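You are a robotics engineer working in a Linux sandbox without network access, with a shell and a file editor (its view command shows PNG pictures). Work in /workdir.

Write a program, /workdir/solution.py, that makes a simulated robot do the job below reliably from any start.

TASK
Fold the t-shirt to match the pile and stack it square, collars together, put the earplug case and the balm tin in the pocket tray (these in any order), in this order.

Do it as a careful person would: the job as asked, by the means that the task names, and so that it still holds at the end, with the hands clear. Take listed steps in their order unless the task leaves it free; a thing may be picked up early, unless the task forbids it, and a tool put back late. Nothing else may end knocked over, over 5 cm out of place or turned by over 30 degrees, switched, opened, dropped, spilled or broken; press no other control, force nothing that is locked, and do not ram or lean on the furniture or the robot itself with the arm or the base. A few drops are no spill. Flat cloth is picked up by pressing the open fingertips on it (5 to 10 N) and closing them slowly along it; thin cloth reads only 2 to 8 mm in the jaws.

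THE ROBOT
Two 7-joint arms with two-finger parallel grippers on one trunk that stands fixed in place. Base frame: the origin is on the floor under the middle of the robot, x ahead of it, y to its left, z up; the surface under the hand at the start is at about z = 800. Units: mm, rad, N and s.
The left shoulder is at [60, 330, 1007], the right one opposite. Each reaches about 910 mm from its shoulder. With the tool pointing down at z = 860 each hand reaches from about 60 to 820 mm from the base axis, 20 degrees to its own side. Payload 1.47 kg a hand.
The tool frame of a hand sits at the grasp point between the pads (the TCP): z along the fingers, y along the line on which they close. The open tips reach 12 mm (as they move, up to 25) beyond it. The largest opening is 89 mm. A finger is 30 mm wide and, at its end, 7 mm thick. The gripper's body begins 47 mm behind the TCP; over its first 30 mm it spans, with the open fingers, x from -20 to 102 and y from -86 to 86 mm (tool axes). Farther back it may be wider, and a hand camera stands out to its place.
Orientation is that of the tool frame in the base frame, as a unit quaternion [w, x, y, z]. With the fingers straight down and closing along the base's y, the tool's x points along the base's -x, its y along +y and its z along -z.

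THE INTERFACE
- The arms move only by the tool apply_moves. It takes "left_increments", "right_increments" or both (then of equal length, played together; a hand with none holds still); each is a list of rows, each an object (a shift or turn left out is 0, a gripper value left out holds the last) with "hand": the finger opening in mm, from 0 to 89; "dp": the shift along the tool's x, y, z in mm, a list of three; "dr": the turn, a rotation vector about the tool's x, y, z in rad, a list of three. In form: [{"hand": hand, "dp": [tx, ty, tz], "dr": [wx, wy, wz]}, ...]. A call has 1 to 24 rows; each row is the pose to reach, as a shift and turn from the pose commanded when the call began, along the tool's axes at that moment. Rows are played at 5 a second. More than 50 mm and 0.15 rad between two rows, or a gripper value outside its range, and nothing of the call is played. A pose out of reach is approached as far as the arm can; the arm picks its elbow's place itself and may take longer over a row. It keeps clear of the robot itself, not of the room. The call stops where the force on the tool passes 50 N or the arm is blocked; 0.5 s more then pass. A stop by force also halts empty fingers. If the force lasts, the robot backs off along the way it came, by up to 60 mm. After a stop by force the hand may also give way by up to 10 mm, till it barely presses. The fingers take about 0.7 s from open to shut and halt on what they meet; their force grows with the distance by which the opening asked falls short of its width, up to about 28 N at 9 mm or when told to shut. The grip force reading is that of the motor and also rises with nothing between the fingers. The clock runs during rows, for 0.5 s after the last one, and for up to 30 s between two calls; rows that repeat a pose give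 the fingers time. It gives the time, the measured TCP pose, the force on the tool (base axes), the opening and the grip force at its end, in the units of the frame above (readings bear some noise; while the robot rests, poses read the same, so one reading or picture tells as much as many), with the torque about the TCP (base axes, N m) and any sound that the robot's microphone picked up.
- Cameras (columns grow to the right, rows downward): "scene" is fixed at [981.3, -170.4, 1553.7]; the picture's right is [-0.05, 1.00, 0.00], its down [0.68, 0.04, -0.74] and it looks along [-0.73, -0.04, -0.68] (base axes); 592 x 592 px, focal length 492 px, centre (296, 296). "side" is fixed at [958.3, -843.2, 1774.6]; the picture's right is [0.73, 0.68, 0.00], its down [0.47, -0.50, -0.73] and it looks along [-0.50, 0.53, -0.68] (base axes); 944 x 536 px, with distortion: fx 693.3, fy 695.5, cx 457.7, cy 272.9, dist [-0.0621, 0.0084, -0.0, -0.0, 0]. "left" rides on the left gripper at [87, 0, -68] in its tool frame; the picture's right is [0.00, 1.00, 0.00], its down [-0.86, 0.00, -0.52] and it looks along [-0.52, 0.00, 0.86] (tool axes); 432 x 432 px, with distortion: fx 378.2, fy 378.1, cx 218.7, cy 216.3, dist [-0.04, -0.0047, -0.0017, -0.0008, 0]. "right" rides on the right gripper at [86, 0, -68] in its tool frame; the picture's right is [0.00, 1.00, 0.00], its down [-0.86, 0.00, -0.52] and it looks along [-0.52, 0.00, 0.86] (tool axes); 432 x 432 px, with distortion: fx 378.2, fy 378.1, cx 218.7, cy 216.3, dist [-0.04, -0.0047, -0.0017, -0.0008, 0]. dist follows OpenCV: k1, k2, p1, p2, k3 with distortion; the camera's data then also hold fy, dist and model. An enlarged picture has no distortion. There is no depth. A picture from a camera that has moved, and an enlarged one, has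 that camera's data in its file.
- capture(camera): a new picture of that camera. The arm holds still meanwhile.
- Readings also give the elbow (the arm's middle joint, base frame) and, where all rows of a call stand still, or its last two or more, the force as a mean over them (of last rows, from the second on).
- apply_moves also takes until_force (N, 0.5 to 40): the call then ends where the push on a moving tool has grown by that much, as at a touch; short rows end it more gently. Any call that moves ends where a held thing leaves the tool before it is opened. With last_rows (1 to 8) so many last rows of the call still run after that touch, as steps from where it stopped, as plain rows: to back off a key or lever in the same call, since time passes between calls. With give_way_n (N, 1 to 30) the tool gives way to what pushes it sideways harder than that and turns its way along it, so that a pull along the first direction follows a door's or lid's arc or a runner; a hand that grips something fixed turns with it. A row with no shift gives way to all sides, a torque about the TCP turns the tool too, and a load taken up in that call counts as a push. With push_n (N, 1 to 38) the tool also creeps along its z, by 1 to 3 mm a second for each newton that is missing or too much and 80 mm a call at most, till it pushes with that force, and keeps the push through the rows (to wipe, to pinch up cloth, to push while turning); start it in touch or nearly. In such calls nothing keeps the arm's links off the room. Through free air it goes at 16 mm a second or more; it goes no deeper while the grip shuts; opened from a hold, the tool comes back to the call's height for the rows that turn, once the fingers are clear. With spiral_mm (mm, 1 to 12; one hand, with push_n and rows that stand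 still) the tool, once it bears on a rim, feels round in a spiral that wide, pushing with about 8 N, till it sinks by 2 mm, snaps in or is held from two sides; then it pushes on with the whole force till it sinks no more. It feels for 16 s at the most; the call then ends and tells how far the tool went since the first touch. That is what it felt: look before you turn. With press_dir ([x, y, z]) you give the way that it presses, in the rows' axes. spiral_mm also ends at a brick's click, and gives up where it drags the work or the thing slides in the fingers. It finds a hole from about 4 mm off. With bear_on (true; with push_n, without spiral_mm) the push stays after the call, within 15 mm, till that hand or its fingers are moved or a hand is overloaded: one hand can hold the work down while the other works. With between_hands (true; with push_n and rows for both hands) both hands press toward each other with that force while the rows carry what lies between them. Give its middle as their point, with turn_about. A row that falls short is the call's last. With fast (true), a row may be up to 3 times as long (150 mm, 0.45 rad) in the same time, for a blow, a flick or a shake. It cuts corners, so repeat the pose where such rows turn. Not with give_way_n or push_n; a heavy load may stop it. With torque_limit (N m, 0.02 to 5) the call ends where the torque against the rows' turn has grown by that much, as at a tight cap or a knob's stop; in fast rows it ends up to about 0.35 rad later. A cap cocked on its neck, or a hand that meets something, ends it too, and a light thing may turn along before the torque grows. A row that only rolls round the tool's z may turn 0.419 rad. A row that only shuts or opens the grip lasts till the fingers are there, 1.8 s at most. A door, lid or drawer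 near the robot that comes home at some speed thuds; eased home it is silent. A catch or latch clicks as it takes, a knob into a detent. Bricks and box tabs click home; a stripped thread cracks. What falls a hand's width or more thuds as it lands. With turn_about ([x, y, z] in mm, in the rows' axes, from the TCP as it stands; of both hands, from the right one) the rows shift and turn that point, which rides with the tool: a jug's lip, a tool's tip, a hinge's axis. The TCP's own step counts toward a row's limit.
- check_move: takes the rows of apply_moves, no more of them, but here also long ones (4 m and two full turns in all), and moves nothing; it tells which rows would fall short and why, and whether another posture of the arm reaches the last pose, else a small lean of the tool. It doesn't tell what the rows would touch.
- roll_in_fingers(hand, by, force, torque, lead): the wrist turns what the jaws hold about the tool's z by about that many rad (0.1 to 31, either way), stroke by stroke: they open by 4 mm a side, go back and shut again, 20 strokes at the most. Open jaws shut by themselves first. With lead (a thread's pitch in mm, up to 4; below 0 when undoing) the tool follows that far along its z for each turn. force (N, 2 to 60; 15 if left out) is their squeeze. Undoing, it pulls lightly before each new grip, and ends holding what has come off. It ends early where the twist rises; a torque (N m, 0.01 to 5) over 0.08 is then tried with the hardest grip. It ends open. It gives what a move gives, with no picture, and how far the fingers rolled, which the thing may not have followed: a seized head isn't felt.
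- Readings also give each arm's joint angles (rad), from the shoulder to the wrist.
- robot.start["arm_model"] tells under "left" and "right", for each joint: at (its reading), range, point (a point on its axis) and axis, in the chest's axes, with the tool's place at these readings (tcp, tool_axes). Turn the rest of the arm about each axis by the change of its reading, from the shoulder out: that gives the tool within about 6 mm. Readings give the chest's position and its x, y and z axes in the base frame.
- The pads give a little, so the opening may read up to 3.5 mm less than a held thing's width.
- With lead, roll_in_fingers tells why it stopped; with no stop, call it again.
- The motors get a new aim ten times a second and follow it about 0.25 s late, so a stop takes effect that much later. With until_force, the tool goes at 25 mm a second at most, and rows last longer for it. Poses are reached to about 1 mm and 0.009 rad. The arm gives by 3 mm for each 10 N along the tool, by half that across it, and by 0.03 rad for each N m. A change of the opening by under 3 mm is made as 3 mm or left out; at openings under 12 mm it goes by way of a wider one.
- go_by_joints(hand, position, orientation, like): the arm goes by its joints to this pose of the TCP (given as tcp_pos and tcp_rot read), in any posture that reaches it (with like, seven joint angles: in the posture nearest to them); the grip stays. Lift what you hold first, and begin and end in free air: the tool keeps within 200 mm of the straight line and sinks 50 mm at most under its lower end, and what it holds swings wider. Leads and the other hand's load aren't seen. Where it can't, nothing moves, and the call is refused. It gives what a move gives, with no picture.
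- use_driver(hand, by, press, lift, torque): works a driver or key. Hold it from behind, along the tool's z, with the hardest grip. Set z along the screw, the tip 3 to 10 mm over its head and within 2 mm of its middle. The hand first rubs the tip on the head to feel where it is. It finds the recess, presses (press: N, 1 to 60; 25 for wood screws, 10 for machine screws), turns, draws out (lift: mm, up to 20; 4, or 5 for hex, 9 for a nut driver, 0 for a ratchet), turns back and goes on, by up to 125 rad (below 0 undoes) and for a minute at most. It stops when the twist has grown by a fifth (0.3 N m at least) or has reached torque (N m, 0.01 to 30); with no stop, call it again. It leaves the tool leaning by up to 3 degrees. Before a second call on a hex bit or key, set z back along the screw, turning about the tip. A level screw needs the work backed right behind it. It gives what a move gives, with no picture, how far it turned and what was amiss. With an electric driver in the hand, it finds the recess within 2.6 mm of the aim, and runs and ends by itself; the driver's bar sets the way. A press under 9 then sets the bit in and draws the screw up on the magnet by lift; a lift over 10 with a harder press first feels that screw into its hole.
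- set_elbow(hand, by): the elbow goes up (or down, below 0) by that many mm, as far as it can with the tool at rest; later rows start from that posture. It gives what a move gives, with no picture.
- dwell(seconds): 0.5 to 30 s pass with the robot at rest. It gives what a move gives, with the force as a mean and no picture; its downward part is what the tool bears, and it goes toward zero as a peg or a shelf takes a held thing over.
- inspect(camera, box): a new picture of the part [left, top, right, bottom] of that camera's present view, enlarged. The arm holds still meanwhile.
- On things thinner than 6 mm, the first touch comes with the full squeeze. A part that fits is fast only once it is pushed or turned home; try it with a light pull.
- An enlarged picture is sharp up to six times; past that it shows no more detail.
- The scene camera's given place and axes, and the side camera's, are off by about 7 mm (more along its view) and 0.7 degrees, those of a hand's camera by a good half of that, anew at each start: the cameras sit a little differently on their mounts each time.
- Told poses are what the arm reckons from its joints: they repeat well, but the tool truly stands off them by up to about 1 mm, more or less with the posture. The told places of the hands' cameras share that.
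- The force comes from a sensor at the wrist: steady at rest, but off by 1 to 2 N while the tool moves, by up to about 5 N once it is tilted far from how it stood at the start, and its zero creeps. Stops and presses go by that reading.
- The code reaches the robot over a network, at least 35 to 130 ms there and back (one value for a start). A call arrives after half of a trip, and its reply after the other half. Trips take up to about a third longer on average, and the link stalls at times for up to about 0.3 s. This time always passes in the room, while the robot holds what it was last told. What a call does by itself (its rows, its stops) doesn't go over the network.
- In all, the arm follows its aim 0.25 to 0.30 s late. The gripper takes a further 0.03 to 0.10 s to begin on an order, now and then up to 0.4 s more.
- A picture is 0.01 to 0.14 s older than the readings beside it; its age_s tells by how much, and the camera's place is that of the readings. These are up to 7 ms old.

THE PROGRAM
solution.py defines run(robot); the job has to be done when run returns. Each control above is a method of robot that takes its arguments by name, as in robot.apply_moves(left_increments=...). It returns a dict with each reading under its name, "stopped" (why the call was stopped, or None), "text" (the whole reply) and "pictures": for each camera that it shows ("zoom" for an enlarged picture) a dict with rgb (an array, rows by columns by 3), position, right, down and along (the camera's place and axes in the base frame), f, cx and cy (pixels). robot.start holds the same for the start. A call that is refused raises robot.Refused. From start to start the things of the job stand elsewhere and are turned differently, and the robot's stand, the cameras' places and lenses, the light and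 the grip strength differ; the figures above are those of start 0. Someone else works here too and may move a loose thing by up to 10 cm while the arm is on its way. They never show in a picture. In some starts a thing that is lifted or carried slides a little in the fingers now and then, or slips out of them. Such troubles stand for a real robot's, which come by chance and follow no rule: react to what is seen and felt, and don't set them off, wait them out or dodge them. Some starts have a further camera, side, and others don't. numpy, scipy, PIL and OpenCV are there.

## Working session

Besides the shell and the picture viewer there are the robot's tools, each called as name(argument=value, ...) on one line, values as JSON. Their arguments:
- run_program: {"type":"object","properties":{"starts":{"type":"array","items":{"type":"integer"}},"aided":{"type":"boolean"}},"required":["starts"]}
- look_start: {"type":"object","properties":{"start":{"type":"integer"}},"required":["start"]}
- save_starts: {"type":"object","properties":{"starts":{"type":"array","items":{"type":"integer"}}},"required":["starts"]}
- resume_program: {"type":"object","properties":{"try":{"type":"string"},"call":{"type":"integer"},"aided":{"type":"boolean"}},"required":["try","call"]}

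Start 0 reads:
time: 0.0
left_tcp_pos: [319.4, 26.7, 1136.5]
left_tcp_rot: [0.0, 0.0, 1.0, 0.0]
left_force: [0.0, 0.0, 0.0]
left_ft_torque: [0.0, 0.0, 0.0]
left_finger_gap: 88.8
left_grip_force: 0.0
left_joint angles: [0.714, -0.244, 0.126, 1.806, 0.03, 1.576, -2.307]
left_elbow: [41.0, 338.1, 1304.1]
right_tcp_pos: [373.0, -274.1, 1111.2]
right_tcp_rot: [0.0, 0.0, 1.0, 0.0]
right_force: [0.0, 0.0, 0.0]
right_ft_torque: [0.0, 0.0, 0.0]
right_finger_gap: 88.8
right_grip_force: 0.0
right_joint angles: [1.307, -0.799, -0.682, 2.082, -0.473, 1.716, -2.423]
right_elbow: [45.1, -513.9, 1241.1]
chest position: [0.1, 0.0, 1007.1]
chest axes: [[1.0, -0.0002, 0.0], [0.0002, 1.0, 0.0], [0.0, 0.0, 1.0]]
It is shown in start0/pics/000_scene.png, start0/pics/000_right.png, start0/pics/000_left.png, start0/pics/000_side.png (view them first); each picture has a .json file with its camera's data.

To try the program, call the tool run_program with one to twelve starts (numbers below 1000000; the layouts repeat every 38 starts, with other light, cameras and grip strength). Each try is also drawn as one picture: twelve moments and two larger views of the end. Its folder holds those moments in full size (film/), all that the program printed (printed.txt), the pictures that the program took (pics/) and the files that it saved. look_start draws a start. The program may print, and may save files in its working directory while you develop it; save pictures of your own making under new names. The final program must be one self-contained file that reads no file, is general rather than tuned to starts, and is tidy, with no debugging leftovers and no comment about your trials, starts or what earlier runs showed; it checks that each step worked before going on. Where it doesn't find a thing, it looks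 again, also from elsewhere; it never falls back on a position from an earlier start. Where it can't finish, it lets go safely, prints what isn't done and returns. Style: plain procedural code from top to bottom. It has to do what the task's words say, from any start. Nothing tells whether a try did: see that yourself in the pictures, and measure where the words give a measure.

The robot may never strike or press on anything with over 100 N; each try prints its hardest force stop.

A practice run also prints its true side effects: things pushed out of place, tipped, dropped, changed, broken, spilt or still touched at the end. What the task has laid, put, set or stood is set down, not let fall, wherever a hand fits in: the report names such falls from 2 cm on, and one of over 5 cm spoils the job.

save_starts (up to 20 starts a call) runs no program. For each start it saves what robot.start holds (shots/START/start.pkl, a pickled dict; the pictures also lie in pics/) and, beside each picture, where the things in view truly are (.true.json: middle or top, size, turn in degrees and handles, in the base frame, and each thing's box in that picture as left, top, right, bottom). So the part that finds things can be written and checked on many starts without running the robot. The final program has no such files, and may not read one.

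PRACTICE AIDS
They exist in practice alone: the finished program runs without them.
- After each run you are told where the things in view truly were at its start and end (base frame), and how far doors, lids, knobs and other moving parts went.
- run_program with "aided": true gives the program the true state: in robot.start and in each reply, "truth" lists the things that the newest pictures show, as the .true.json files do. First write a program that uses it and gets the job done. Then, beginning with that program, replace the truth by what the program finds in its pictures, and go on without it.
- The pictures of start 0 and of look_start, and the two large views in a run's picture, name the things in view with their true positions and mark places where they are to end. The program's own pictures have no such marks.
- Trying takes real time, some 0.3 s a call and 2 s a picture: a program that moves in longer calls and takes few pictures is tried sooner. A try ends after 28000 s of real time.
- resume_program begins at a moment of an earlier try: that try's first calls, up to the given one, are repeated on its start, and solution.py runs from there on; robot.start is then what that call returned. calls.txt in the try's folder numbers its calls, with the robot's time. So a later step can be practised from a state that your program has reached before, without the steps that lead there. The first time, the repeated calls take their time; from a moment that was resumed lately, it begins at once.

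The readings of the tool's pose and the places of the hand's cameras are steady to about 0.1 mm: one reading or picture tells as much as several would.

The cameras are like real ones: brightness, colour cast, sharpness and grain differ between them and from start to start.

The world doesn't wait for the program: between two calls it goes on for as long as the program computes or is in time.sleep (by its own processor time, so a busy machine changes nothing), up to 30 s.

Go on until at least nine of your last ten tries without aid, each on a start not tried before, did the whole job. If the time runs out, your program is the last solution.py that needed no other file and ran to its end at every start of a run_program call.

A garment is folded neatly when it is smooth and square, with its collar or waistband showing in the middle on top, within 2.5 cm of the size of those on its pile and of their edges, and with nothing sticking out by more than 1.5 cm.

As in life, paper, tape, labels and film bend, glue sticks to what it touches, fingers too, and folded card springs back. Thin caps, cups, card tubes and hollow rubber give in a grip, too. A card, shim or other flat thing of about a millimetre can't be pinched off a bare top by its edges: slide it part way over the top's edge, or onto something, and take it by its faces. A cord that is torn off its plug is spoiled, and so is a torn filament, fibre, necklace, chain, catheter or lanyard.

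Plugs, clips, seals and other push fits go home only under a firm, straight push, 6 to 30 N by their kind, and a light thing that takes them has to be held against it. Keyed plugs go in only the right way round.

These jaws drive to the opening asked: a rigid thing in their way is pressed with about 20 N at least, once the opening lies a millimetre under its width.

```bash
cd /workdir && ls -laR . | head -50 && cat start0/pics/*.json | head -150; nproc; free -g; python3 -V
```

```text
.:
total 16
drwxr-xr-x  4 agent agent 4096 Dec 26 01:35 .
drwxr-xr-x 22 root  root  4096 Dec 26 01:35 ..
drwxr-xr-x  2 agent agent 4096 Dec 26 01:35 pics
drwxr-xr-x  3 agent agent 4096 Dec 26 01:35 start0

./pics:
total 8
drwxr-xr-x 2 agent agent 4096 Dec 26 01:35 .
drwxr-xr-x 4 agent agent 4096 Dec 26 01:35 ..

./start0:
total 12
drwxr-xr-x 3 agent agent 4096 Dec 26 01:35 .
drwxr-xr-x 4 agent agent 4096 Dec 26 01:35 ..
drwxr-xr-x 2 agent agent 4096 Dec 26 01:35 pics

./start0/pics:
total 1612
drwxr-xr-x 2 agent agent   4096 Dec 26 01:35 .
drwxr-xr-x 3 agent agent   4096 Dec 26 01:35 ..
-rw-r--r-- 1 agent agent    268 Jan  1  1970 000_left.json
-rw-r--r-- 1 agent agent 192824 Jan  1  1970 000_left.png
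-rw-r--r-- 1 agent agent    273 Jan  1  1970 000_right.json
-rw-r--r-- 1 agent agent 245551 Jan  1  1970 000_right.png
-rw-r--r-- 1 agent agent    196 Jan  1  1970 000_scene.json
-rw-r--r-- 1 agent agent 509121 Jan  1  1970 000_scene.png
-rw-r--r-- 1 agent agent    269 Jan  1  1970 000_side.json
-rw-r--r-- 1 agent agent 671262 Jan  1  1970 000_side.png
{"position": [232.7, 26.7, 1204.3], "right": [0.0015, 1.0, -0.0003], "down": [0.856, -0.0011, 0.517], "along": [0.517, -0.001, -0.856], "f": 378.2, "cx": 218.7, "cy": 216.3, "fy": 378.1, "dist": [-0.04, -0.0047, -0.0017, -0.0008, 0], "model": "radial", "age_s": 0.032}{"position": [286.4, -274.6, 1178.8], "right": [0.0017, 1.0, -0.0002], "down": [0.856, -0.0013, 0.5171], "along": [0.5171, -0.0011, -0.856], "f": 378.2, "cx": 218.7, "cy": 216.3, "fy": 378.1, "dist": [-0.04, -0.0047, -0.0017, -0.0008, 0], "model": "radial", "age_s": 0.034}{"position": [981.3, -170.4, 1553.7], "right": [-0.0531, 0.9986, 0.0], "down": [0.6764, 0.036, -0.7357], "along": [-0.7346, -0.0391, -0.6773], "f": 491.7, "cx": 296.0, "cy": 296.0, "age_s": 0.034}{"position": [958.3, -843.2, 1774.6], "right": [0.7314, 0.6819, 0.0], "down": [0.4669, -0.5008, -0.7288], "along": [-0.497, 0.5331, -0.6847], "f": 693.3, "cx": 457.7, "cy": 272.9, "fy": 695.5, "dist": [-0.0621, 0.0084, -0.0, -0.0, 0], "model": "radial", "age_s": 0.068}2
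               total        used        free      shared  buff/cache   available
Mem:               3           0           3           0           0           3
Swap:              0           0           0
Python 3.13.15
```

View /workdir/start0/pics/000_scene.png

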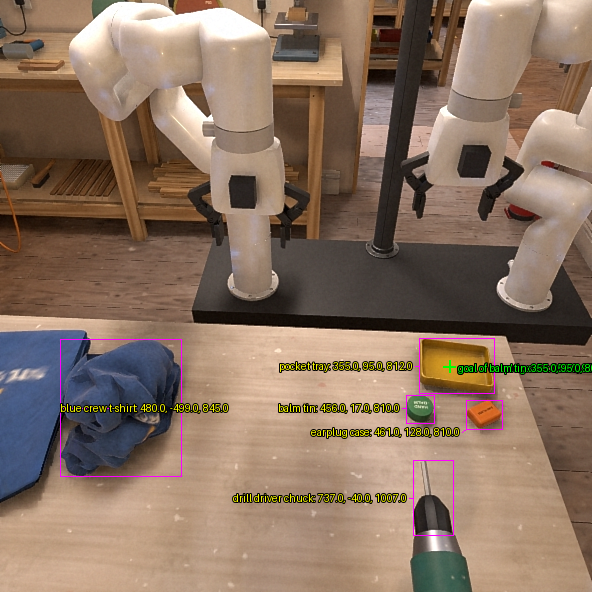

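View /workdir/start0/pics/000_side.png

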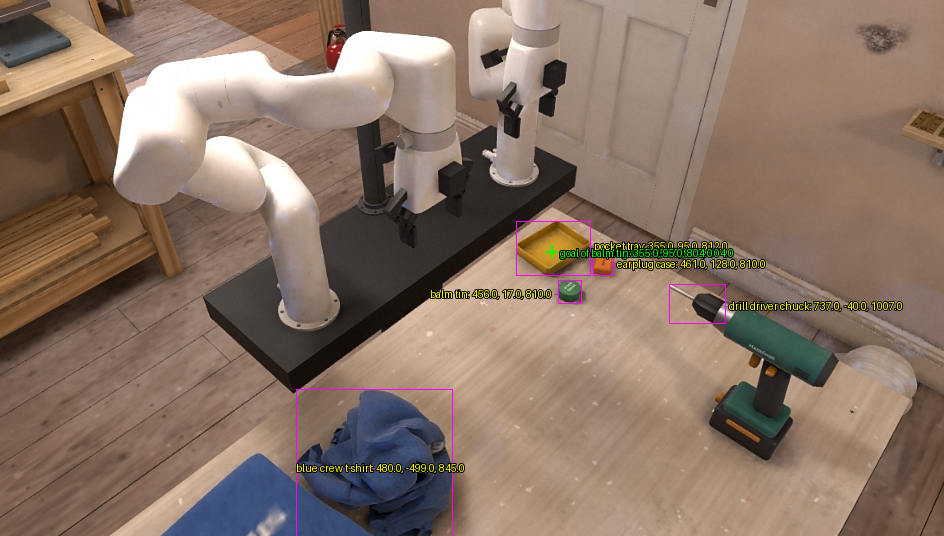

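View /workdir/start0/pics/000_left.png

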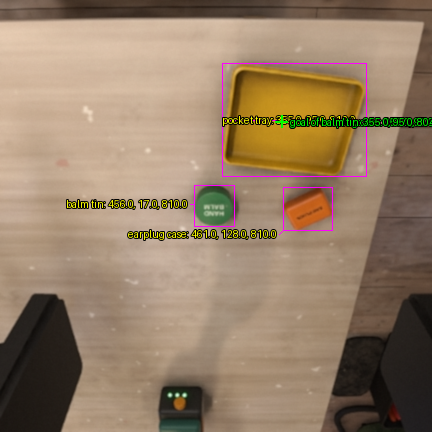

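View /workdir/start0/pics/000_right.png

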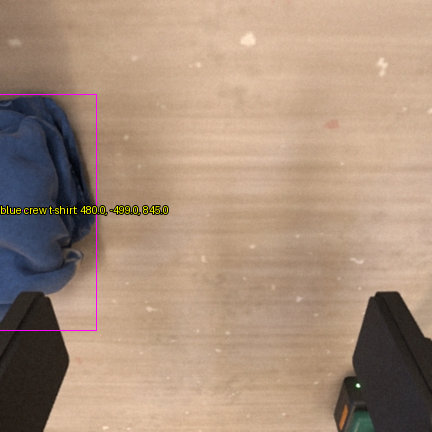

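save_starts(starts=[0,1,2,3,4,5,6,7,8,9,10,11,12,13,14,15,16,17,18,19])

```text
shots/0: start.pkl, pics/000_scene.true.json, pics/000_right.true.json, pics/000_left.true.json, pics/000_side.true.json
shots/1: start.pkl, pics/000_scene.true.json, pics/000_right.true.json, pics/000_left.true.json, pics/000_side.true.json
shots/2: start.pkl, pics/000_scene.true.json, pics/000_right.true.json, pics/000_left.true.json, pics/000_side.true.json
shots/3: start.pkl, pics/000_scene.true.json, pics/000_right.true.json, pics/000_left.true.json, pics/000_side.true.json
shots/4: start.pkl, pics/000_scene.true.json, pics/000_right.true.json, pics/000_left.true.json, pics/000_side.true.json
shots/5: start.pkl, pics/000_scene.true.json, pics/000_right.true.json, pics/000_left.true.json, pics/000_side.true.json
shots/6: start.pkl, pics/000_scene.true.json, pics/000_right.true.json, pics/000_left.true.json, pics/000_side.true.json
shots/7: start.pkl, pics/000_scene.true.json, pics/000_right.true.json, pics/000_left.true.json, pics/000_side.true.json
shots/8: start.pkl, pics/000_scene.true.json, pics/000_right.true.json, pics/000_left.true.json, pics/000_side.true.json
shots/9: start.pkl, pics/000_scene.true.json, pics/000_right.true.json, pics/000_left.true.json, pics/000_side.true.json
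shots/10: start.pkl, pics/000_scene.true.json, pics/000_right.true.json, pics/000_left.true.json, pics/000_side.true.json
shots/11: start.pkl, pics/000_scene.true.json, pics/000_right.true.json, pics/000_left.true.json, pics/000_side.true.json
shots/12: start.pkl, pics/000_scene.true.json, pics/000_right.true.json, pics/000_left.true.json, pics/000_side.true.json
shots/13: start.pkl, pics/000_scene.true.json, pics/000_right.true.json, pics/000_left.true.json, pics/000_side.true.json
shots/14: start.pkl, pics/000_scene.true.json, pics/000_right.true.json, pics/000_left.true.json, pics/000_side.true.json
shots/15: start.pkl, pics/000_scene.true.json, pics/000_right.true.json, pics/000_left.true.json, pics/000_side.true.json
shots/16: start.pkl, pics/000_scene.true.json, pics/000_right.true.json, pics/000_left.true.json, pics/000_side.true.json
shots/17: start.pkl, pics/000_scene.true.json, pics/000_right.true.json, pics/000_left.true.json, pics/000_side.true.json
shots/18: start.pkl, pics/000_scene.true.json, pics/000_right.true.json, pics/000_left.true.json, pics/000_side.true.json
shots/19: start.pkl, pics/000_scene.true.json, pics/000_right.true.json, pics/000_left.true.json, pics/000_side.true.json
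```

look_start(start=1)

```text
time: 0.0
left_tcp_pos: [462.0, 29.6, 1132.0]
left_tcp_rot: [0.0, 0.0, 1.0, 0.0]
left_force: [0.0, 0.0, 0.0]
left_ft_torque: [0.0, 0.0, 0.0]
left_finger_gap: 89.0
left_grip_force: 0.1
left_joint angles: [0.405, 0.117, 0.262, 1.431, -0.03, 1.597, -2.478]
left_elbow: [132.1, 284.0, 1291.9]
right_tcp_pos: [347.3, -355.3, 1116.5]
right_tcp_rot: [0.0, -0.001, 1.0, 0.0]
right_force: [0.0, 0.0, 0.0]
right_ft_torque: [0.0, 0.0, 0.0]
right_finger_gap: 89.0
right_grip_force: 0.0
right_joint angles: [-1.061, -0.817, 0.56, 2.136, 0.403, 1.726, 2.552]
right_elbow: [-5.0, -157.0, 1239.8]
chest position: [0.0, 0.0, 1007.0]
chest axes: [[1.0, 0.0, 0.0], [0.0, 1.0, 0.0], [0.0, 0.0, 1.0]]
pictures: runs/002_start1/pics/000_scene.png, runs/002_start1/pics/000_right.png, runs/002_start1/pics/000_left.png, runs/002_start1/pics/000_side.png
```

save_starts(starts=[20,21,22,23,24,25,26,27,28,29,30,31,32,33,34,35,36,37])

```text
shots/20: start.pkl, pics/000_scene.true.json, pics/000_right.true.json, pics/000_left.true.json, pics/000_side.true.json
shots/21: start.pkl, pics/000_scene.true.json, pics/000_right.true.json, pics/000_left.true.json, pics/000_side.true.json
shots/22: start.pkl, pics/000_scene.true.json, pics/000_right.true.json, pics/000_left.true.json, pics/000_side.true.json
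shots/23: start.pkl, pics/000_scene.true.json, pics/000_right.true.json, pics/000_left.true.json, pics/000_side.true.json
shots/24: start.pkl, pics/000_scene.true.json, pics/000_right.true.json, pics/000_left.true.json, pics/000_side.true.json
shots/25: start.pkl, pics/000_scene.true.json, pics/000_right.true.json, pics/000_left.true.json, pics/000_side.true.json
shots/26: start.pkl, pics/000_scene.true.json, pics/000_right.true.json, pics/000_left.true.json, pics/000_side.true.json
shots/27: start.pkl, pics/000_scene.true.json, pics/000_right.true.json, pics/000_left.true.json, pics/000_side.true.json
shots/28: start.pkl, pics/000_scene.true.json, pics/000_right.true.json, pics/000_left.true.json, pics/000_side.true.json
shots/29: start.pkl, pics/000_scene.true.json, pics/000_right.true.json, pics/000_left.true.json, pics/000_side.true.json
shots/30: start.pkl, pics/000_scene.true.json, pics/000_right.true.json, pics/000_left.true.json, pics/000_side.true.json
shots/31: start.pkl, pics/000_scene.true.json, pics/000_right.true.json, pics/000_left.true.json, pics/000_side.true.json
shots/32: start.pkl, pics/000_scene.true.json, pics/000_right.true.json, pics/000_left.true.json, pics/000_side.true.json
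shots/33: start.pkl, pics/000_scene.true.json, pics/000_right.true.json, pics/000_left.true.json, pics/000_side.true.json
shots/34: start.pkl, pics/000_scene.true.json, pics/000_right.true.json, pics/000_left.true.json, pics/000_side.true.json
shots/35: start.pkl, pics/000_scene.true.json, pics/000_right.true.json, pics/000_left.true.json, pics/000_side.true.json
shots/36: start.pkl, pics/000_scene.true.json, pics/000_right.true.json, pics/000_left.true.json, pics/000_side.true.json
shots/37: start.pkl, pics/000_scene.true.json, pics/000_right.true.json, pics/000_left.true.json, pics/000_side.true.json
```

```bash
cd /workdir && cat shots/0/pics/000_scene.true.json; echo; cat shots/0/pics/000_side.true.json; echo; cat shots/1/pics/000_scene.true.json; python3 -c "
import pickle
s=pickle.load(open('shots/0/start.pkl','rb'))
for k,v in s.items():
    if k=='pictures':
        for c,p in v.items(): print(c,{a:(b if a!='rgb' else b.shape) for a,b in p.items()})
    else: print(k,repr(v))
"; pip list 2>/dev/null; which gcc g++ cc clang
```

```text
{"time_s": 0.0, "things": [{"name": "blue crew t-shirt", "centre": [480.0, -499.0, 845.0], "corners": [[603.0, -559.0, 804.0], [572.0, -444.0, 850.0], [377.0, -435.0, 802.0], [383.0, -591.0, 832.0]], "top_z": 943.0, "own_corners": [[373.0, -510.0, 808.0], [492.0, -492.0, 801.0], [379.0, -567.0, 801.0], [406.0, -442.0, 801.0]], "lies_open": 0.11, "neck": [609.0, -528.0, 803.0], "box": [60, 339, 181, 476]}, {"name": "earplug case", "centre": [461.0, 128.0, 810.0], "size": [50.0, 36.0, 20.0], "yaw": -61.0, "tilt": 0, "foot_top_z": [800.0, 820.0], "box": [466, 400, 502, 429]}, {"name": "pocket tray", "top": [355.0, 95.0, 804.0], "size": [124.0, 94.0], "yaw": -97.0}, {"name": "balm tin", "centre": [456.0, 17.0, 810.0], "size": [46.0, 46.0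, 21.0], "yaw": -90.0, "tilt": 0, "foot_top_z": [800.0, 821.0], "box": [406, 395, 434, 423]}, {"name": "pocket tray", "centre": [355.0, 95.0, 812.0], "size": [130.0, 100.0, 25.0], "yaw": -97.0, "tilt": 0, "foot_top_z": [800.0, 825.0], "box": [419, 338, 494, 393]}, {"name": "drill driver chuck", "centre": [737.0, -40.0, 1007.0], "moves": "turns", "axis": [1.0, 0.0, 0.0], "pivot": [780.0, -40.0, 1007.0], "now": -0.0, "shut_open": [0.0, 360.0], "box": [413, 460, 453, 535]}]}
{"time_s": 0.0, "things": [{"name": "blue crew t-shirt", "centre": [480.0, -499.0, 845.0], "corners": [[603.0, -559.0, 804.0], [572.0, -444.0, 850.0], [377.0, -435.0, 802.0], [383.0, -591.0, 832.0]], "top_z": 943.0, "own_corners": [[373.0, -510.0, 808.0], [492.0, -492.0, 801.0], [379.0, -567.0, 801.0], [406.0, -442.0, 801.0]], "lies_open": 0.11, "neck": [609.0, -528.0, 803.0], "box": [296, 389, 452, 549]}, {"name": "earplug case", "centre": [461.0, 128.0, 810.0], "size": [50.0, 36.0, 20.0], "yaw": -61.0, "tilt": 0, "foot_top_z": [800.0, 820.0], "box": [593, 252, 613, 275]}, {"name": "pocket tray", "top": [355.0, 95.0, 804.0], "size": [124.0, 94.0], "yaw": -97.0}, {"name": "balm tin", "centre": [456.0, 17.0, 810.0], "size": [46.0, 46.0, 21.0], "yaw": -90.0, "tilt": 0, "foot_top_z": [800.0, 821.0], "box": [558, 280, 581, 303]}, {"name": "pocket tray", "centre": [355.0, 95.0, 812.0], "size": [130.0, 100.0, 25.0], "yaw": -97.0, "tilt": 0, "foot_top_z": [800.0, 825.0], "box": [516, 221, 590, 275]}, {"name": "drill driver chuck", "centre": [737.0, -40.0, 1007.0], "moves": "turns", "axis": [1.0, 0.0, 0.0], "pivot": [780.0, -40.0, 1007.0], "now": -0.0, "shut_open": [0.0, 360.0], "box": [669, 284, 725, 323]}]}
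{"time_s": 0.0, "things": [{"name": "blue crew t-shirt", "centre": [462.0, -534.0, 845.0], "corners": [[582.0, -598.0, 804.0], [562.0, -489.0, 850.0], [361.0, -466.0, 802.0], [363.0, -628.0, 825.0]], "top_z": 943.0, "own_corners": [[354.0, -541.0, 808.0], [473.0, -527.0, 801.0], [358.0, -598.0, 801.0], [390.0, -473.0, 801.0]], "lies_open": 0.12, "neck": [589.0, -567.0, 803.0], "box": [50, 459, 227, 592]}, {"name": "earplug case", "centre": [458.0, 48.0, 810.0], "size": [50.0, 36.0, 20.0], "yaw": -88.0, "tilt": 0, "foot_top_z": [800.0, 820.0], "box": [447, 307, 483, 340]}, {"name": "pocket tray", "top": [370.0, 14.0, 804.0], "size": [124.0, 94.0], "yaw": -88.0}, {"name": "balm tin", "centre": [483.0, -40.0, 810.0], "size": [46.0, 46.0, 21.0], "yaw": -97.0, "tilt": 0, "foot_top_z": [800.0, 821.0], "box": [422, 348, 453, 379]}, {"name": "drill driver chuck", "centre": [737.0, -90.0, 1007.0], "moves": "turns", "axis": [1.0, 0.0, 0.0], "pivot": [780.0, -90.0, 1007.0], "now": -0.0, "shut_open": [0.0, 360.0], "box": [549, 422, 592, 488]}, {"name": "pocket tray", "centre": [370.0, 14.0, 812.0], "size": [130.0, 100.0, 25.0], "yaw": -88.0, "tilt": 0, "foot_top_z": [800.0, 825.0], "box": [366, 256, 461, 339]}, {"name": "drill driver trigger", "centre": [832.0, -90.0, 959.0], "handles": [[825.0, -90.0, 959.0]], "moves": "slides", "axis": [1.0, 0.0, 0.0], "now": -0.0, "shut_open": [0.0, 8.0]}, {"name": "drill driver", "centre": [845.0, -90.0, 944.0], "size": [66.0, 174.0, 182.0], "yaw": 90.0, "tilt": 180, "foot_top_z": [852.0, 1035.0]}]}stopped None
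text 'time: 0.0\nleft_tcp_pos: [319.4, 26.7, 1136.5]\nleft_tcp_rot: [0.0, 0.0, 1.0, 0.0]\nleft_force: [0.0, 0.0, 0.0]\nleft_ft_torque: [0.0, 0.0, 0.0]\nleft_finger_gap: 88.8\nleft_grip_force: 0.0\nleft_joint angles: [0.714, -0.244, 0.126, 1.806, 0.03, 1.576, -2.307]\nleft_elbow: [41.0, 338.1, 1304.1]\nright_tcp_pos: [373.0, -274.1, 1111.2]\nright_tcp_rot: [0.0, 0.0, 1.0, 0.0]\nright_force: [0.0, 0.0, 0.0]\nright_ft_torque: [0.0, 0.0, 0.0]\nright_finger_gap: 88.8\nright_grip_force: 0.0\nright_joint angles: [1.307, -0.799, -0.682, 2.082, -0.473, 1.716, -2.423]\nright_elbow: [45.1, -513.9, 1241.1]\nchest position: [0.1, 0.0, 1007.1]\nchest axes: [[1.0, -0.0002, 0.0], [0.0002, 1.0, 0.0], [0.0, 0.0, 1.0]]'
time 0.0
left_tcp_pos [319.4, 26.7, 1136.5]
left_tcp_rot [0.0, 0.0, 1.0, 0.0]
left_force [0.0, 0.0, 0.0]
left_ft_torque [0.0, 0.0, 0.0]
left_finger_gap 88.8
left_grip_force 0.0
left_joint angles [0.714, -0.244, 0.126, 1.806, 0.03, 1.576, -2.307]
left_elbow [41.0, 338.1, 1304.1]
right_tcp_pos [373.0, -274.1, 1111.2]
right_tcp_rot [0.0, 0.0, 1.0, 0.0]
right_force [0.0, 0.0, 0.0]
right_ft_torque [0.0, 0.0, 0.0]
right_finger_gap 88.8
right_grip_force 0.0
right_joint angles [1.307, -0.799, -0.682, 2.082, -0.473, 1.716, -2.423]
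right_elbow [45.1, -513.9, 1241.1]
chest position [0.1, 0.0, 1007.1]
chest axes [[1.0, -0.0002, 0.0], [0.0002, 1.0, 0.0], [0.0, 0.0, 1.0]]
scene {'position': array([ 981.3, -170.4, 1553.7]), 'right': array([-0.0531,  0.9986,  0.    ]), 'down': array([ 0.6764,  0.036 , -0.7357]), 'along': array([-0.7346, -0.0391, -0.6773]), 'f': 491.7, 'cx': 296.0, 'cy': 296.0, 'age_s': 0.034, 'rgb': (592, 592, 3)}
right {'position': array([ 286.4, -274.6, 1178.8]), 'right': array([ 1.7e-03,  1.0e+00, -2.0e-04]), 'down': array([ 0.856 , -0.0013,  0.5171]), 'along': array([ 0.5171, -0.0011, -0.856 ]), 'f': 378.2, 'cx': 218.7, 'cy': 216.3, 'fy': 378.1, 'dist': array([-0.04  , -0.0047, -0.0017, -0.0008,  0.    ]), 'model': 'radial', 'age_s': 0.034, 'rgb': (432, 432, 3)}
left {'position': array([ 232.7,   26.7, 1204.3]), 'right': array([ 1.5e-03,  1.0e+00, -3.0e-04]), 'down': array([ 0.856 , -0.0011,  0.517 ]), 'along': array([ 0.517, -0.001, -0.856]), 'f': 378.2, 'cx': 218.7, 'cy': 216.3, 'fy': 378.1, 'dist': array([-0.04  , -0.0047, -0.0017, -0.0008,  0.    ]), 'model': 'radial', 'age_s': 0.032, 'rgb': (432, 432, 3)}
side {'position': array([ 958.3, -843.2, 1774.6]), 'right': array([0.7314, 0.6819, 0.    ]), 'down': array([ 0.4669, -0.5008, -0.7288]), 'along': array([-0.497 ,  0.5331, -0.6847]), 'f': 693.3, 'cx': 457.7, 'cy': 272.9, 'fy': 695.5, 'dist': array([-0.0621,  0.0084, -0.    , -0.    ,  0.    ]), 'model': 'radial', 'age_s': 0.068, 'rgb': (536, 944, 3)}
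arm_model {'left': {'at': [0.71384, -0.24347, 0.12479, 1.80676, 0.02967, 1.5769, -2.3068], 'range': [[-3.05433, 3.05433], [-2.02458, 2.05949], [-3.05433, 3.05433], [-0.05236, 3.15905], [-3.05433, 3.05433], [-1.65806, 3.10669], [-3.05433, 3.05433]], 'point': [[60.0, 330.0, 0.0], [60.0, 330.0, 0.0], [6.6, 376.2, 284.4], [40.5, 338.2, 296.9], [268.4, 83.1, 376.3], [268.4, 83.1, 376.3], [319.4, 26.7, 279.3]], 'axis': [[0.0, 0.0, -1.0], [0.6547, 0.7559, 0.0], [0.1822, -0.1578, -0.9705], [0.7409, 0.6709, 0.03], [-0.6711, 0.7414, -0.0057], [0.7414, 0.6711, 0.0003], [0.0, -0.0004, 1.0]], 'slides': [False, False, False, False, False, False, False], 'tcp': [319.4, 26.8, 129.5], 'tool_axes': [[-1.0, 0.0004, 0.0], [0.0004, 1.0, 0.0004], [0.0, 0.0004, -1.0]]}, 'right': {'at': [1.30708, -0.79884, -0.68207, 2.082, -0.47368, 1.71514, -2.42322], 'range': [[-3.05433, 3.05433], [-2.02458, 2.05949], [-3.05433, 3.05433], [-0.05236, 3.15905], [-3.05433, 3.05433], [-1.65806, 3.10669], [-3.05433, 3.05433]], 'point': [[60.0, -330.0, 0.0], [60.0, -330.0, 0.0], [5.3, -532.7, 204.4], [44.6, -513.9, 233.6], [315.7, -324.1, 351.1], [315.7, -324.1, 351.1], [372.9, -274.0, 254.1]], 'axis': [[0.0, 0.0, 1.0], [-0.9654, 0.2607, 0.0], [-0.1868, -0.6917, 0.6976], [-0.6347, 0.627, 0.4517], [0.7454, 0.651, 0.1438], [-0.6578, 0.7532, 0.0004], [-0.0003, 0.0003, -1.0]], 'slides': [False, False, False, False, False, False, False], 'tcp': [372.9, -274.0, 104.3], 'tool_axes': [[-1.0, 0.0004, 0.0003], [0.0004, 1.0, 0.0003], [-0.0003, 0.0003, -1.0]]}}which: no gcc in (/usr/local/sbin:/usr/local/bin:/usr/sbin:/usr/bin:/sbin:/bin)
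which: no g++ in (/usr/local/sbin:/usr/local/bin:/usr/sbin:/usr/bin:/sbin:/bin)
which: no cc in (/usr/local/sbin:/usr/local/bin:/usr/sbin:/usr/bin:/sbin:/bin)
which: no clang in (/usr/local/sbin:/usr/local/bin:/usr/sbin:/usr/bin:/sbin:/bin)
```

```bash
cd /workdir && mkdir -p my && cat > my/montage.py <<'EOF'
import pickle, numpy as np, cv2, json, sys
from PIL import Image
def mont(ims, cols, size=None):
    h=max(i.shape[0] for i in ims); w=max(i.shape[1] for i in ims)
    rows=(len(ims)+cols-1)//cols
    out=np.zeros((rows*h,cols*w,3),np.uint8)
    for k,i in enumerate(ims):
        out[(k//cols)*h:(k//cols)*h+i.shape[0],(k%cols)*w:(k%cols)*w+i.shape[1]]=i
    return out
if __name__=='__main__':
    ims=[];sd=[]
    for s in range(38):
        d=pickle.load(open(f'shots/{s}/start.pkl','rb'))
        im=cv2.resize(d['pictures']['scene']['rgb'],(400,400),interpolation=cv2.INTER_AREA).copy()
        cv2.putText(im,str(s),(5,25),0,0.9,(255,255,0),2)
        ims.append(im)
        print(s,list(d['pictures']),d['pictures']['scene']['position'],d['pictures']['scene']['rgb'].shape,d['pictures']['scene']['f'], d['chest position'])
        if 'side' in d['pictures']:
            im=cv2.resize(d['pictures']['side']['rgb'],(500,300),interpolation=cv2.INTER_AREA).copy()
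            cv2.putText(im,str(s),(5,25),0,0.9,(255,255,0),2)
            sd.append(im)
    Image.fromarray(mont(ims[:20],5)).save('my/m1.png')
    Image.fromarray(mont(ims[20:],5)).save('my/m2.png')
    Image.fromarray(mont(sd[:20],4)).save('my/m3.png')
    Image.fromarray(mont(sd[20:],4)).save('my/m4.png')
EOF
python3 my/montage.py; python3 -c "
import numpy, scipy, cv2, PIL; print(numpy.__version__, scipy.__version__, cv2.__version__, PIL.__version__)"; python3 -c "help('modules')" 2>/dev/null | tail -80
```

```text
0 ['scene', 'right', 'left', 'side'] [ 981.3 -170.4 1553.7] (592, 592, 3) 491.7 [0.1, 0.0, 1007.1]
1 ['scene', 'right', 'left', 'side'] [ 718.9 -496.7 1696.4] (592, 592, 3) 641.4 [0.0, 0.0, 1007.0]
2 ['scene', 'right', 'left', 'side'] [1017.2  426.  1742.9] (592, 592, 3) 773.8 [0.3, -0.0, 1006.9]
3 ['scene', 'right', 'left', 'side'] [ 772.1  405.7 1555.5] (592, 592, 3) 532.5 [-0.1, 0.1, 1007.0]
4 ['scene', 'right', 'left', 'side'] [1015.6 -103.5 1561.8] (592, 592, 3) 502.7 [0.1, 0.0, 1006.9]
5 ['scene', 'right', 'left', 'side'] [1082.2 -131.6 1667.3] (592, 592, 3) 404.2 [-0.1, -0.0, 1007.0]
6 ['scene', 'right', 'left', 'side'] [  78.8 -807.1 1580.7] (592, 592, 3) 588.4 [-0.1, 0.1, 1006.9]
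7 ['scene', 'right', 'left', 'side'] [1026.8 -409.7 1500.8] (592, 592, 3) 504.1 [-0.0, -0.0, 1006.9]
8 ['scene', 'right', 'left', 'side'] [ 910.6 -474.  1717.8] (592, 592, 3) 520.8 [0.2, -0.0, 1007.0]
9 ['scene', 'right', 'left', 'side'] [ 955.8  101.  1579.3] (592, 592, 3) 517.4 [-0.0, -0.0, 1007.0]
10 ['scene', 'right', 'left', 'side'] [ 668.6 -837.1 1591.8] (592, 592, 3) 591.2 [-0.1, 0.0, 1006.9]
11 ['scene', 'right', 'left', 'side'] [1234.4  233.7 1717.5] (592, 592, 3) 724.1 [0.1, -0.1, 1007.2]
12 ['scene', 'right', 'left', 'side'] [ 617.8  511.1 1439.4] (592, 592, 3) 576.0 [0.0, 0.1, 1007.0]
13 ['scene', 'right', 'left', 'side'] [9.3530e+02 1.2000e+00 1.6381e+03] (592, 592, 3) 487.1 [0.1, -0.0, 1006.9]
14 ['scene', 'right', 'left', 'side'] [ 889.1 -239.9 1631.7] (592, 592, 3) 474.7 [0.1, 0.1, 1007.0]
15 ['scene', 'right', 'left', 'side'] [ 879.9   49.3 1684.6] (592, 592, 3) 522.2 [0.0, 0.0, 1007.1]
16 ['scene', 'right', 'left', 'side'] [ 869.2 -509.7 1585.3] (592, 592, 3) 592.3 [-0.2, 0.0, 1006.9]
17 ['scene', 'right', 'left', 'side'] [ 741.2  419.7 1403.9] (592, 592, 3) 587.7 [0.2, -0.1, 1006.9]
18 ['scene', 'right', 'left', 'side'] [1047.6 -193.9 1580.6] (592, 592, 3) 475.6 [0.1, -0.0, 1007.0]
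19 ['scene', 'right', 'left', 'side'] [ 803.5  328.6 1460. ] (592, 592, 3) 620.7 [-0.0, -0.2, 1007.0]
20 ['scene', 'right', 'left', 'side'] [ 875.9  292.3 1446.2] (592, 592, 3) 562.3 [-0.2, 0.0, 1007.0]
21 ['scene', 'right', 'left', 'side'] [ 609.4 -564.5 1657.6] (592, 592, 3) 619.0 [-0.0, 0.1, 1007.1]
22 ['scene', 'right', 'left', 'side'] [1262.4 -257.2 1570.1] (592, 592, 3) 387.5 [-0.1, 0.1, 1007.1]
23 ['scene', 'right', 'left', 'side'] [ 881.    12.1 1568.4] (592, 592, 3) 499.7 [0.0, 0.1, 1007.1]
24 ['scene', 'right', 'left', 'side'] [ 806.3  271.9 1554.5] (592, 592, 3) 512.1 [-0.1, 0.1, 1007.1]
25 ['scene', 'right', 'left', 'side'] [ 594.3 -822.  1590.2] (592, 592, 3) 610.1 [-0.0, 0.1, 1006.8]
26 ['scene', 'right', 'left', 'side'] [ 834.9  438.9 1413.7] (592, 592, 3) 550.0 [0.1, -0.1, 1007.1]
27 ['scene', 'right', 'left', 'side'] [ 743.4  278.8 1553.1] (592, 592, 3) 562.8 [-0.1, -0.2, 1006.9]
28 ['scene', 'right', 'left', 'side'] [1538.6  212.2 2019.7] (592, 592, 3) 813.3 [-0.2, 0.1, 1007.0]
29 ['scene', 'right', 'left', 'side'] [ 697.1 -726.  1711. ] (592, 592, 3) 625.2 [0.0, -0.0, 1006.8]
30 ['scene', 'right', 'left', 'side'] [1143.8 -387.5 1614.1] (592, 592, 3) 429.2 [0.2, -0.1, 1007.0]
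31 ['scene', 'right', 'left', 'side'] [1038.3 -800.8 1639.3] (592, 592, 3) 813.3 [-0.0, -0.1, 1007.1]
32 ['scene', 'right', 'left', 'side'] [ 877.9 -372.6 1679.2] (592, 592, 3) 514.0 [-0.0, 0.1, 1007.0]
33 ['scene', 'right', 'left', 'side'] [ 987.5  -50.4 1558.1] (592, 592, 3) 522.3 [-0.0, 0.1, 1007.0]
34 ['scene', 'right', 'left', 'side'] [ 928.1  443.  1814.3] (592, 592, 3) 739.1 [-0.0, -0.0, 1007.0]
35 ['scene', 'right', 'left', 'side'] [ 729.8  496.6 1398. ] (592, 592, 3) 608.8 [0.2, 0.0, 1007.1]
36 ['scene', 'right', 'left', 'side'] [ 917.9  177.5 1789.5] (592, 592, 3) 395.7 [-0.0, 0.1, 1007.0]
37 ['scene', 'right', 'left', 'side'] [ 904.8 -663.5 1553.5] (592, 592, 3) 615.2 [-0.0, 0.0, 1007.0]
2.3.5 1.16.1 4.12.0 12.3.0
__future__          _string             fileinput           resource
__hello__           _strptime           fnmatch             rlcompleter
__phello__          _struct             fractions           robot_link
_abc                _suggestions        fsspec              runpy
_aix_support        _symtable           ftplib              sched
_android_support    _sysconfig          functools           scipy
_apple_support      _sysconfigdata__linux_x86_64-linux-gnu gc                  secrets
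_ast                _testbuffer         genericpath         select
_asyncio            _testcapi           getopt              selectors
_bisect             _testclinic         getpass             shelve
_blake2             _testclinic_limited gettext             shlex
_bz2                _testexternalinspection glfw                shutil
_codecs             _testimportmultiple glob                signal
_codecs_cn          _testinternalcapi   graphlib            site
_codecs_hk          _testlimitedcapi    grp                 smtplib
_codecs_iso2022     _testmultiphase     gzip                socket
_codecs_jp          _testsinglephase    hashlib             socketserver
_codecs_kr          _thread             heapq               sqlite3
_codecs_tw          _threading_local    hmac                sre_compile
_collections        _tokenize           html                sre_constants
_collections_abc    _tracemalloc        http                sre_parse
_colorize           _typing             idlelib             ssl
_compat_pickle      _uuid               imaplib             stat
_compression        _warnings           importlib           statistics
_contextvars        _weakref            importlib_resources string
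_csv                _weakrefset         inspect             stringprep
_ctypes             _xxtestfuzz         io                  struct
_ctypes_test        _zoneinfo           ipaddress           subprocess
_curses             abc                 itertools           symtable
_curses_panel       absl                json                sys
_datetime           antigravity         keyword             sysconfig
_dbm                argparse            linecache           syslog
_decimal            array               locale              tabnanny
_elementtree        ast                 logging             tarfile
_functools          asyncio             lzma                tempfile
_gdbm               atexit              mailbox             termios
_hashlib            base64              marshal             test
_heapq              bdb                 math                textwrap
_imp                binascii            mimetypes           this
_interpchannels     bisect              mmap                threading
_interpqueues       builtins            modulefinder        time
_interpreters       bz2                 mujoco              timeit
_io                 cProfile            multiprocessing     tkinter
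_ios_support        calendar            netrc               token
_json               cmath               ntpath              tokenize
_locale             cmd                 nturl2path          tomllib
_lsprof             code                numbers             trace
_lzma               codecs              numpy               traceback
_markupbase         codeop              opcode              tracemalloc
_md5                collections         operator            tty
_multibytecodec     colorsys            optparse            turtle
_multiprocessing    compileall          os                  turtledemo
_opcode             concurrent          pathlib             types
_opcode_metadata    configparser        pdb                 typing
_operator           contextlib          pickle              typing_extensions
_osx_support        contextvars         pickletools         unicodedata
_pickle             copy                pkgutil             unittest
_posixshmem         copyreg             platform            urllib
_posixsubprocess    csv                 plistlib            uuid
_py_abc             ctypes              poplib              venv
_pydatetime         curses              posix               warnings
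_pydecimal          cv2                 posixpath           wave
_pyio               dataclasses         pprint              weakref
_pylong             datetime            profile             webbrowser
_pyrepl             dbm                 pstats              wsgiref
_queue              decimal             pty                 xml
_random             difflib             pwd                 xmlrpc
_sha1               dis                 py_compile          xxlimited
_sha2               doctest             pyclbr              xxlimited_35
_sha3               email               pydoc               xxsubtype
_signal             encodings           pydoc_data          zipapp
_sitebuiltins       ensurepip           pyexpat             zipfile
_socket             enum                queue               zipimport
_sqlite3            errno               quopri              zipp
_sre                etils               random              zlib
_ssl                faulthandler        re                  zoneinfo

Enter any module name to get more help.  Or, type "modules spam" to search
for modules whose name or summary contain the string "spam".
```

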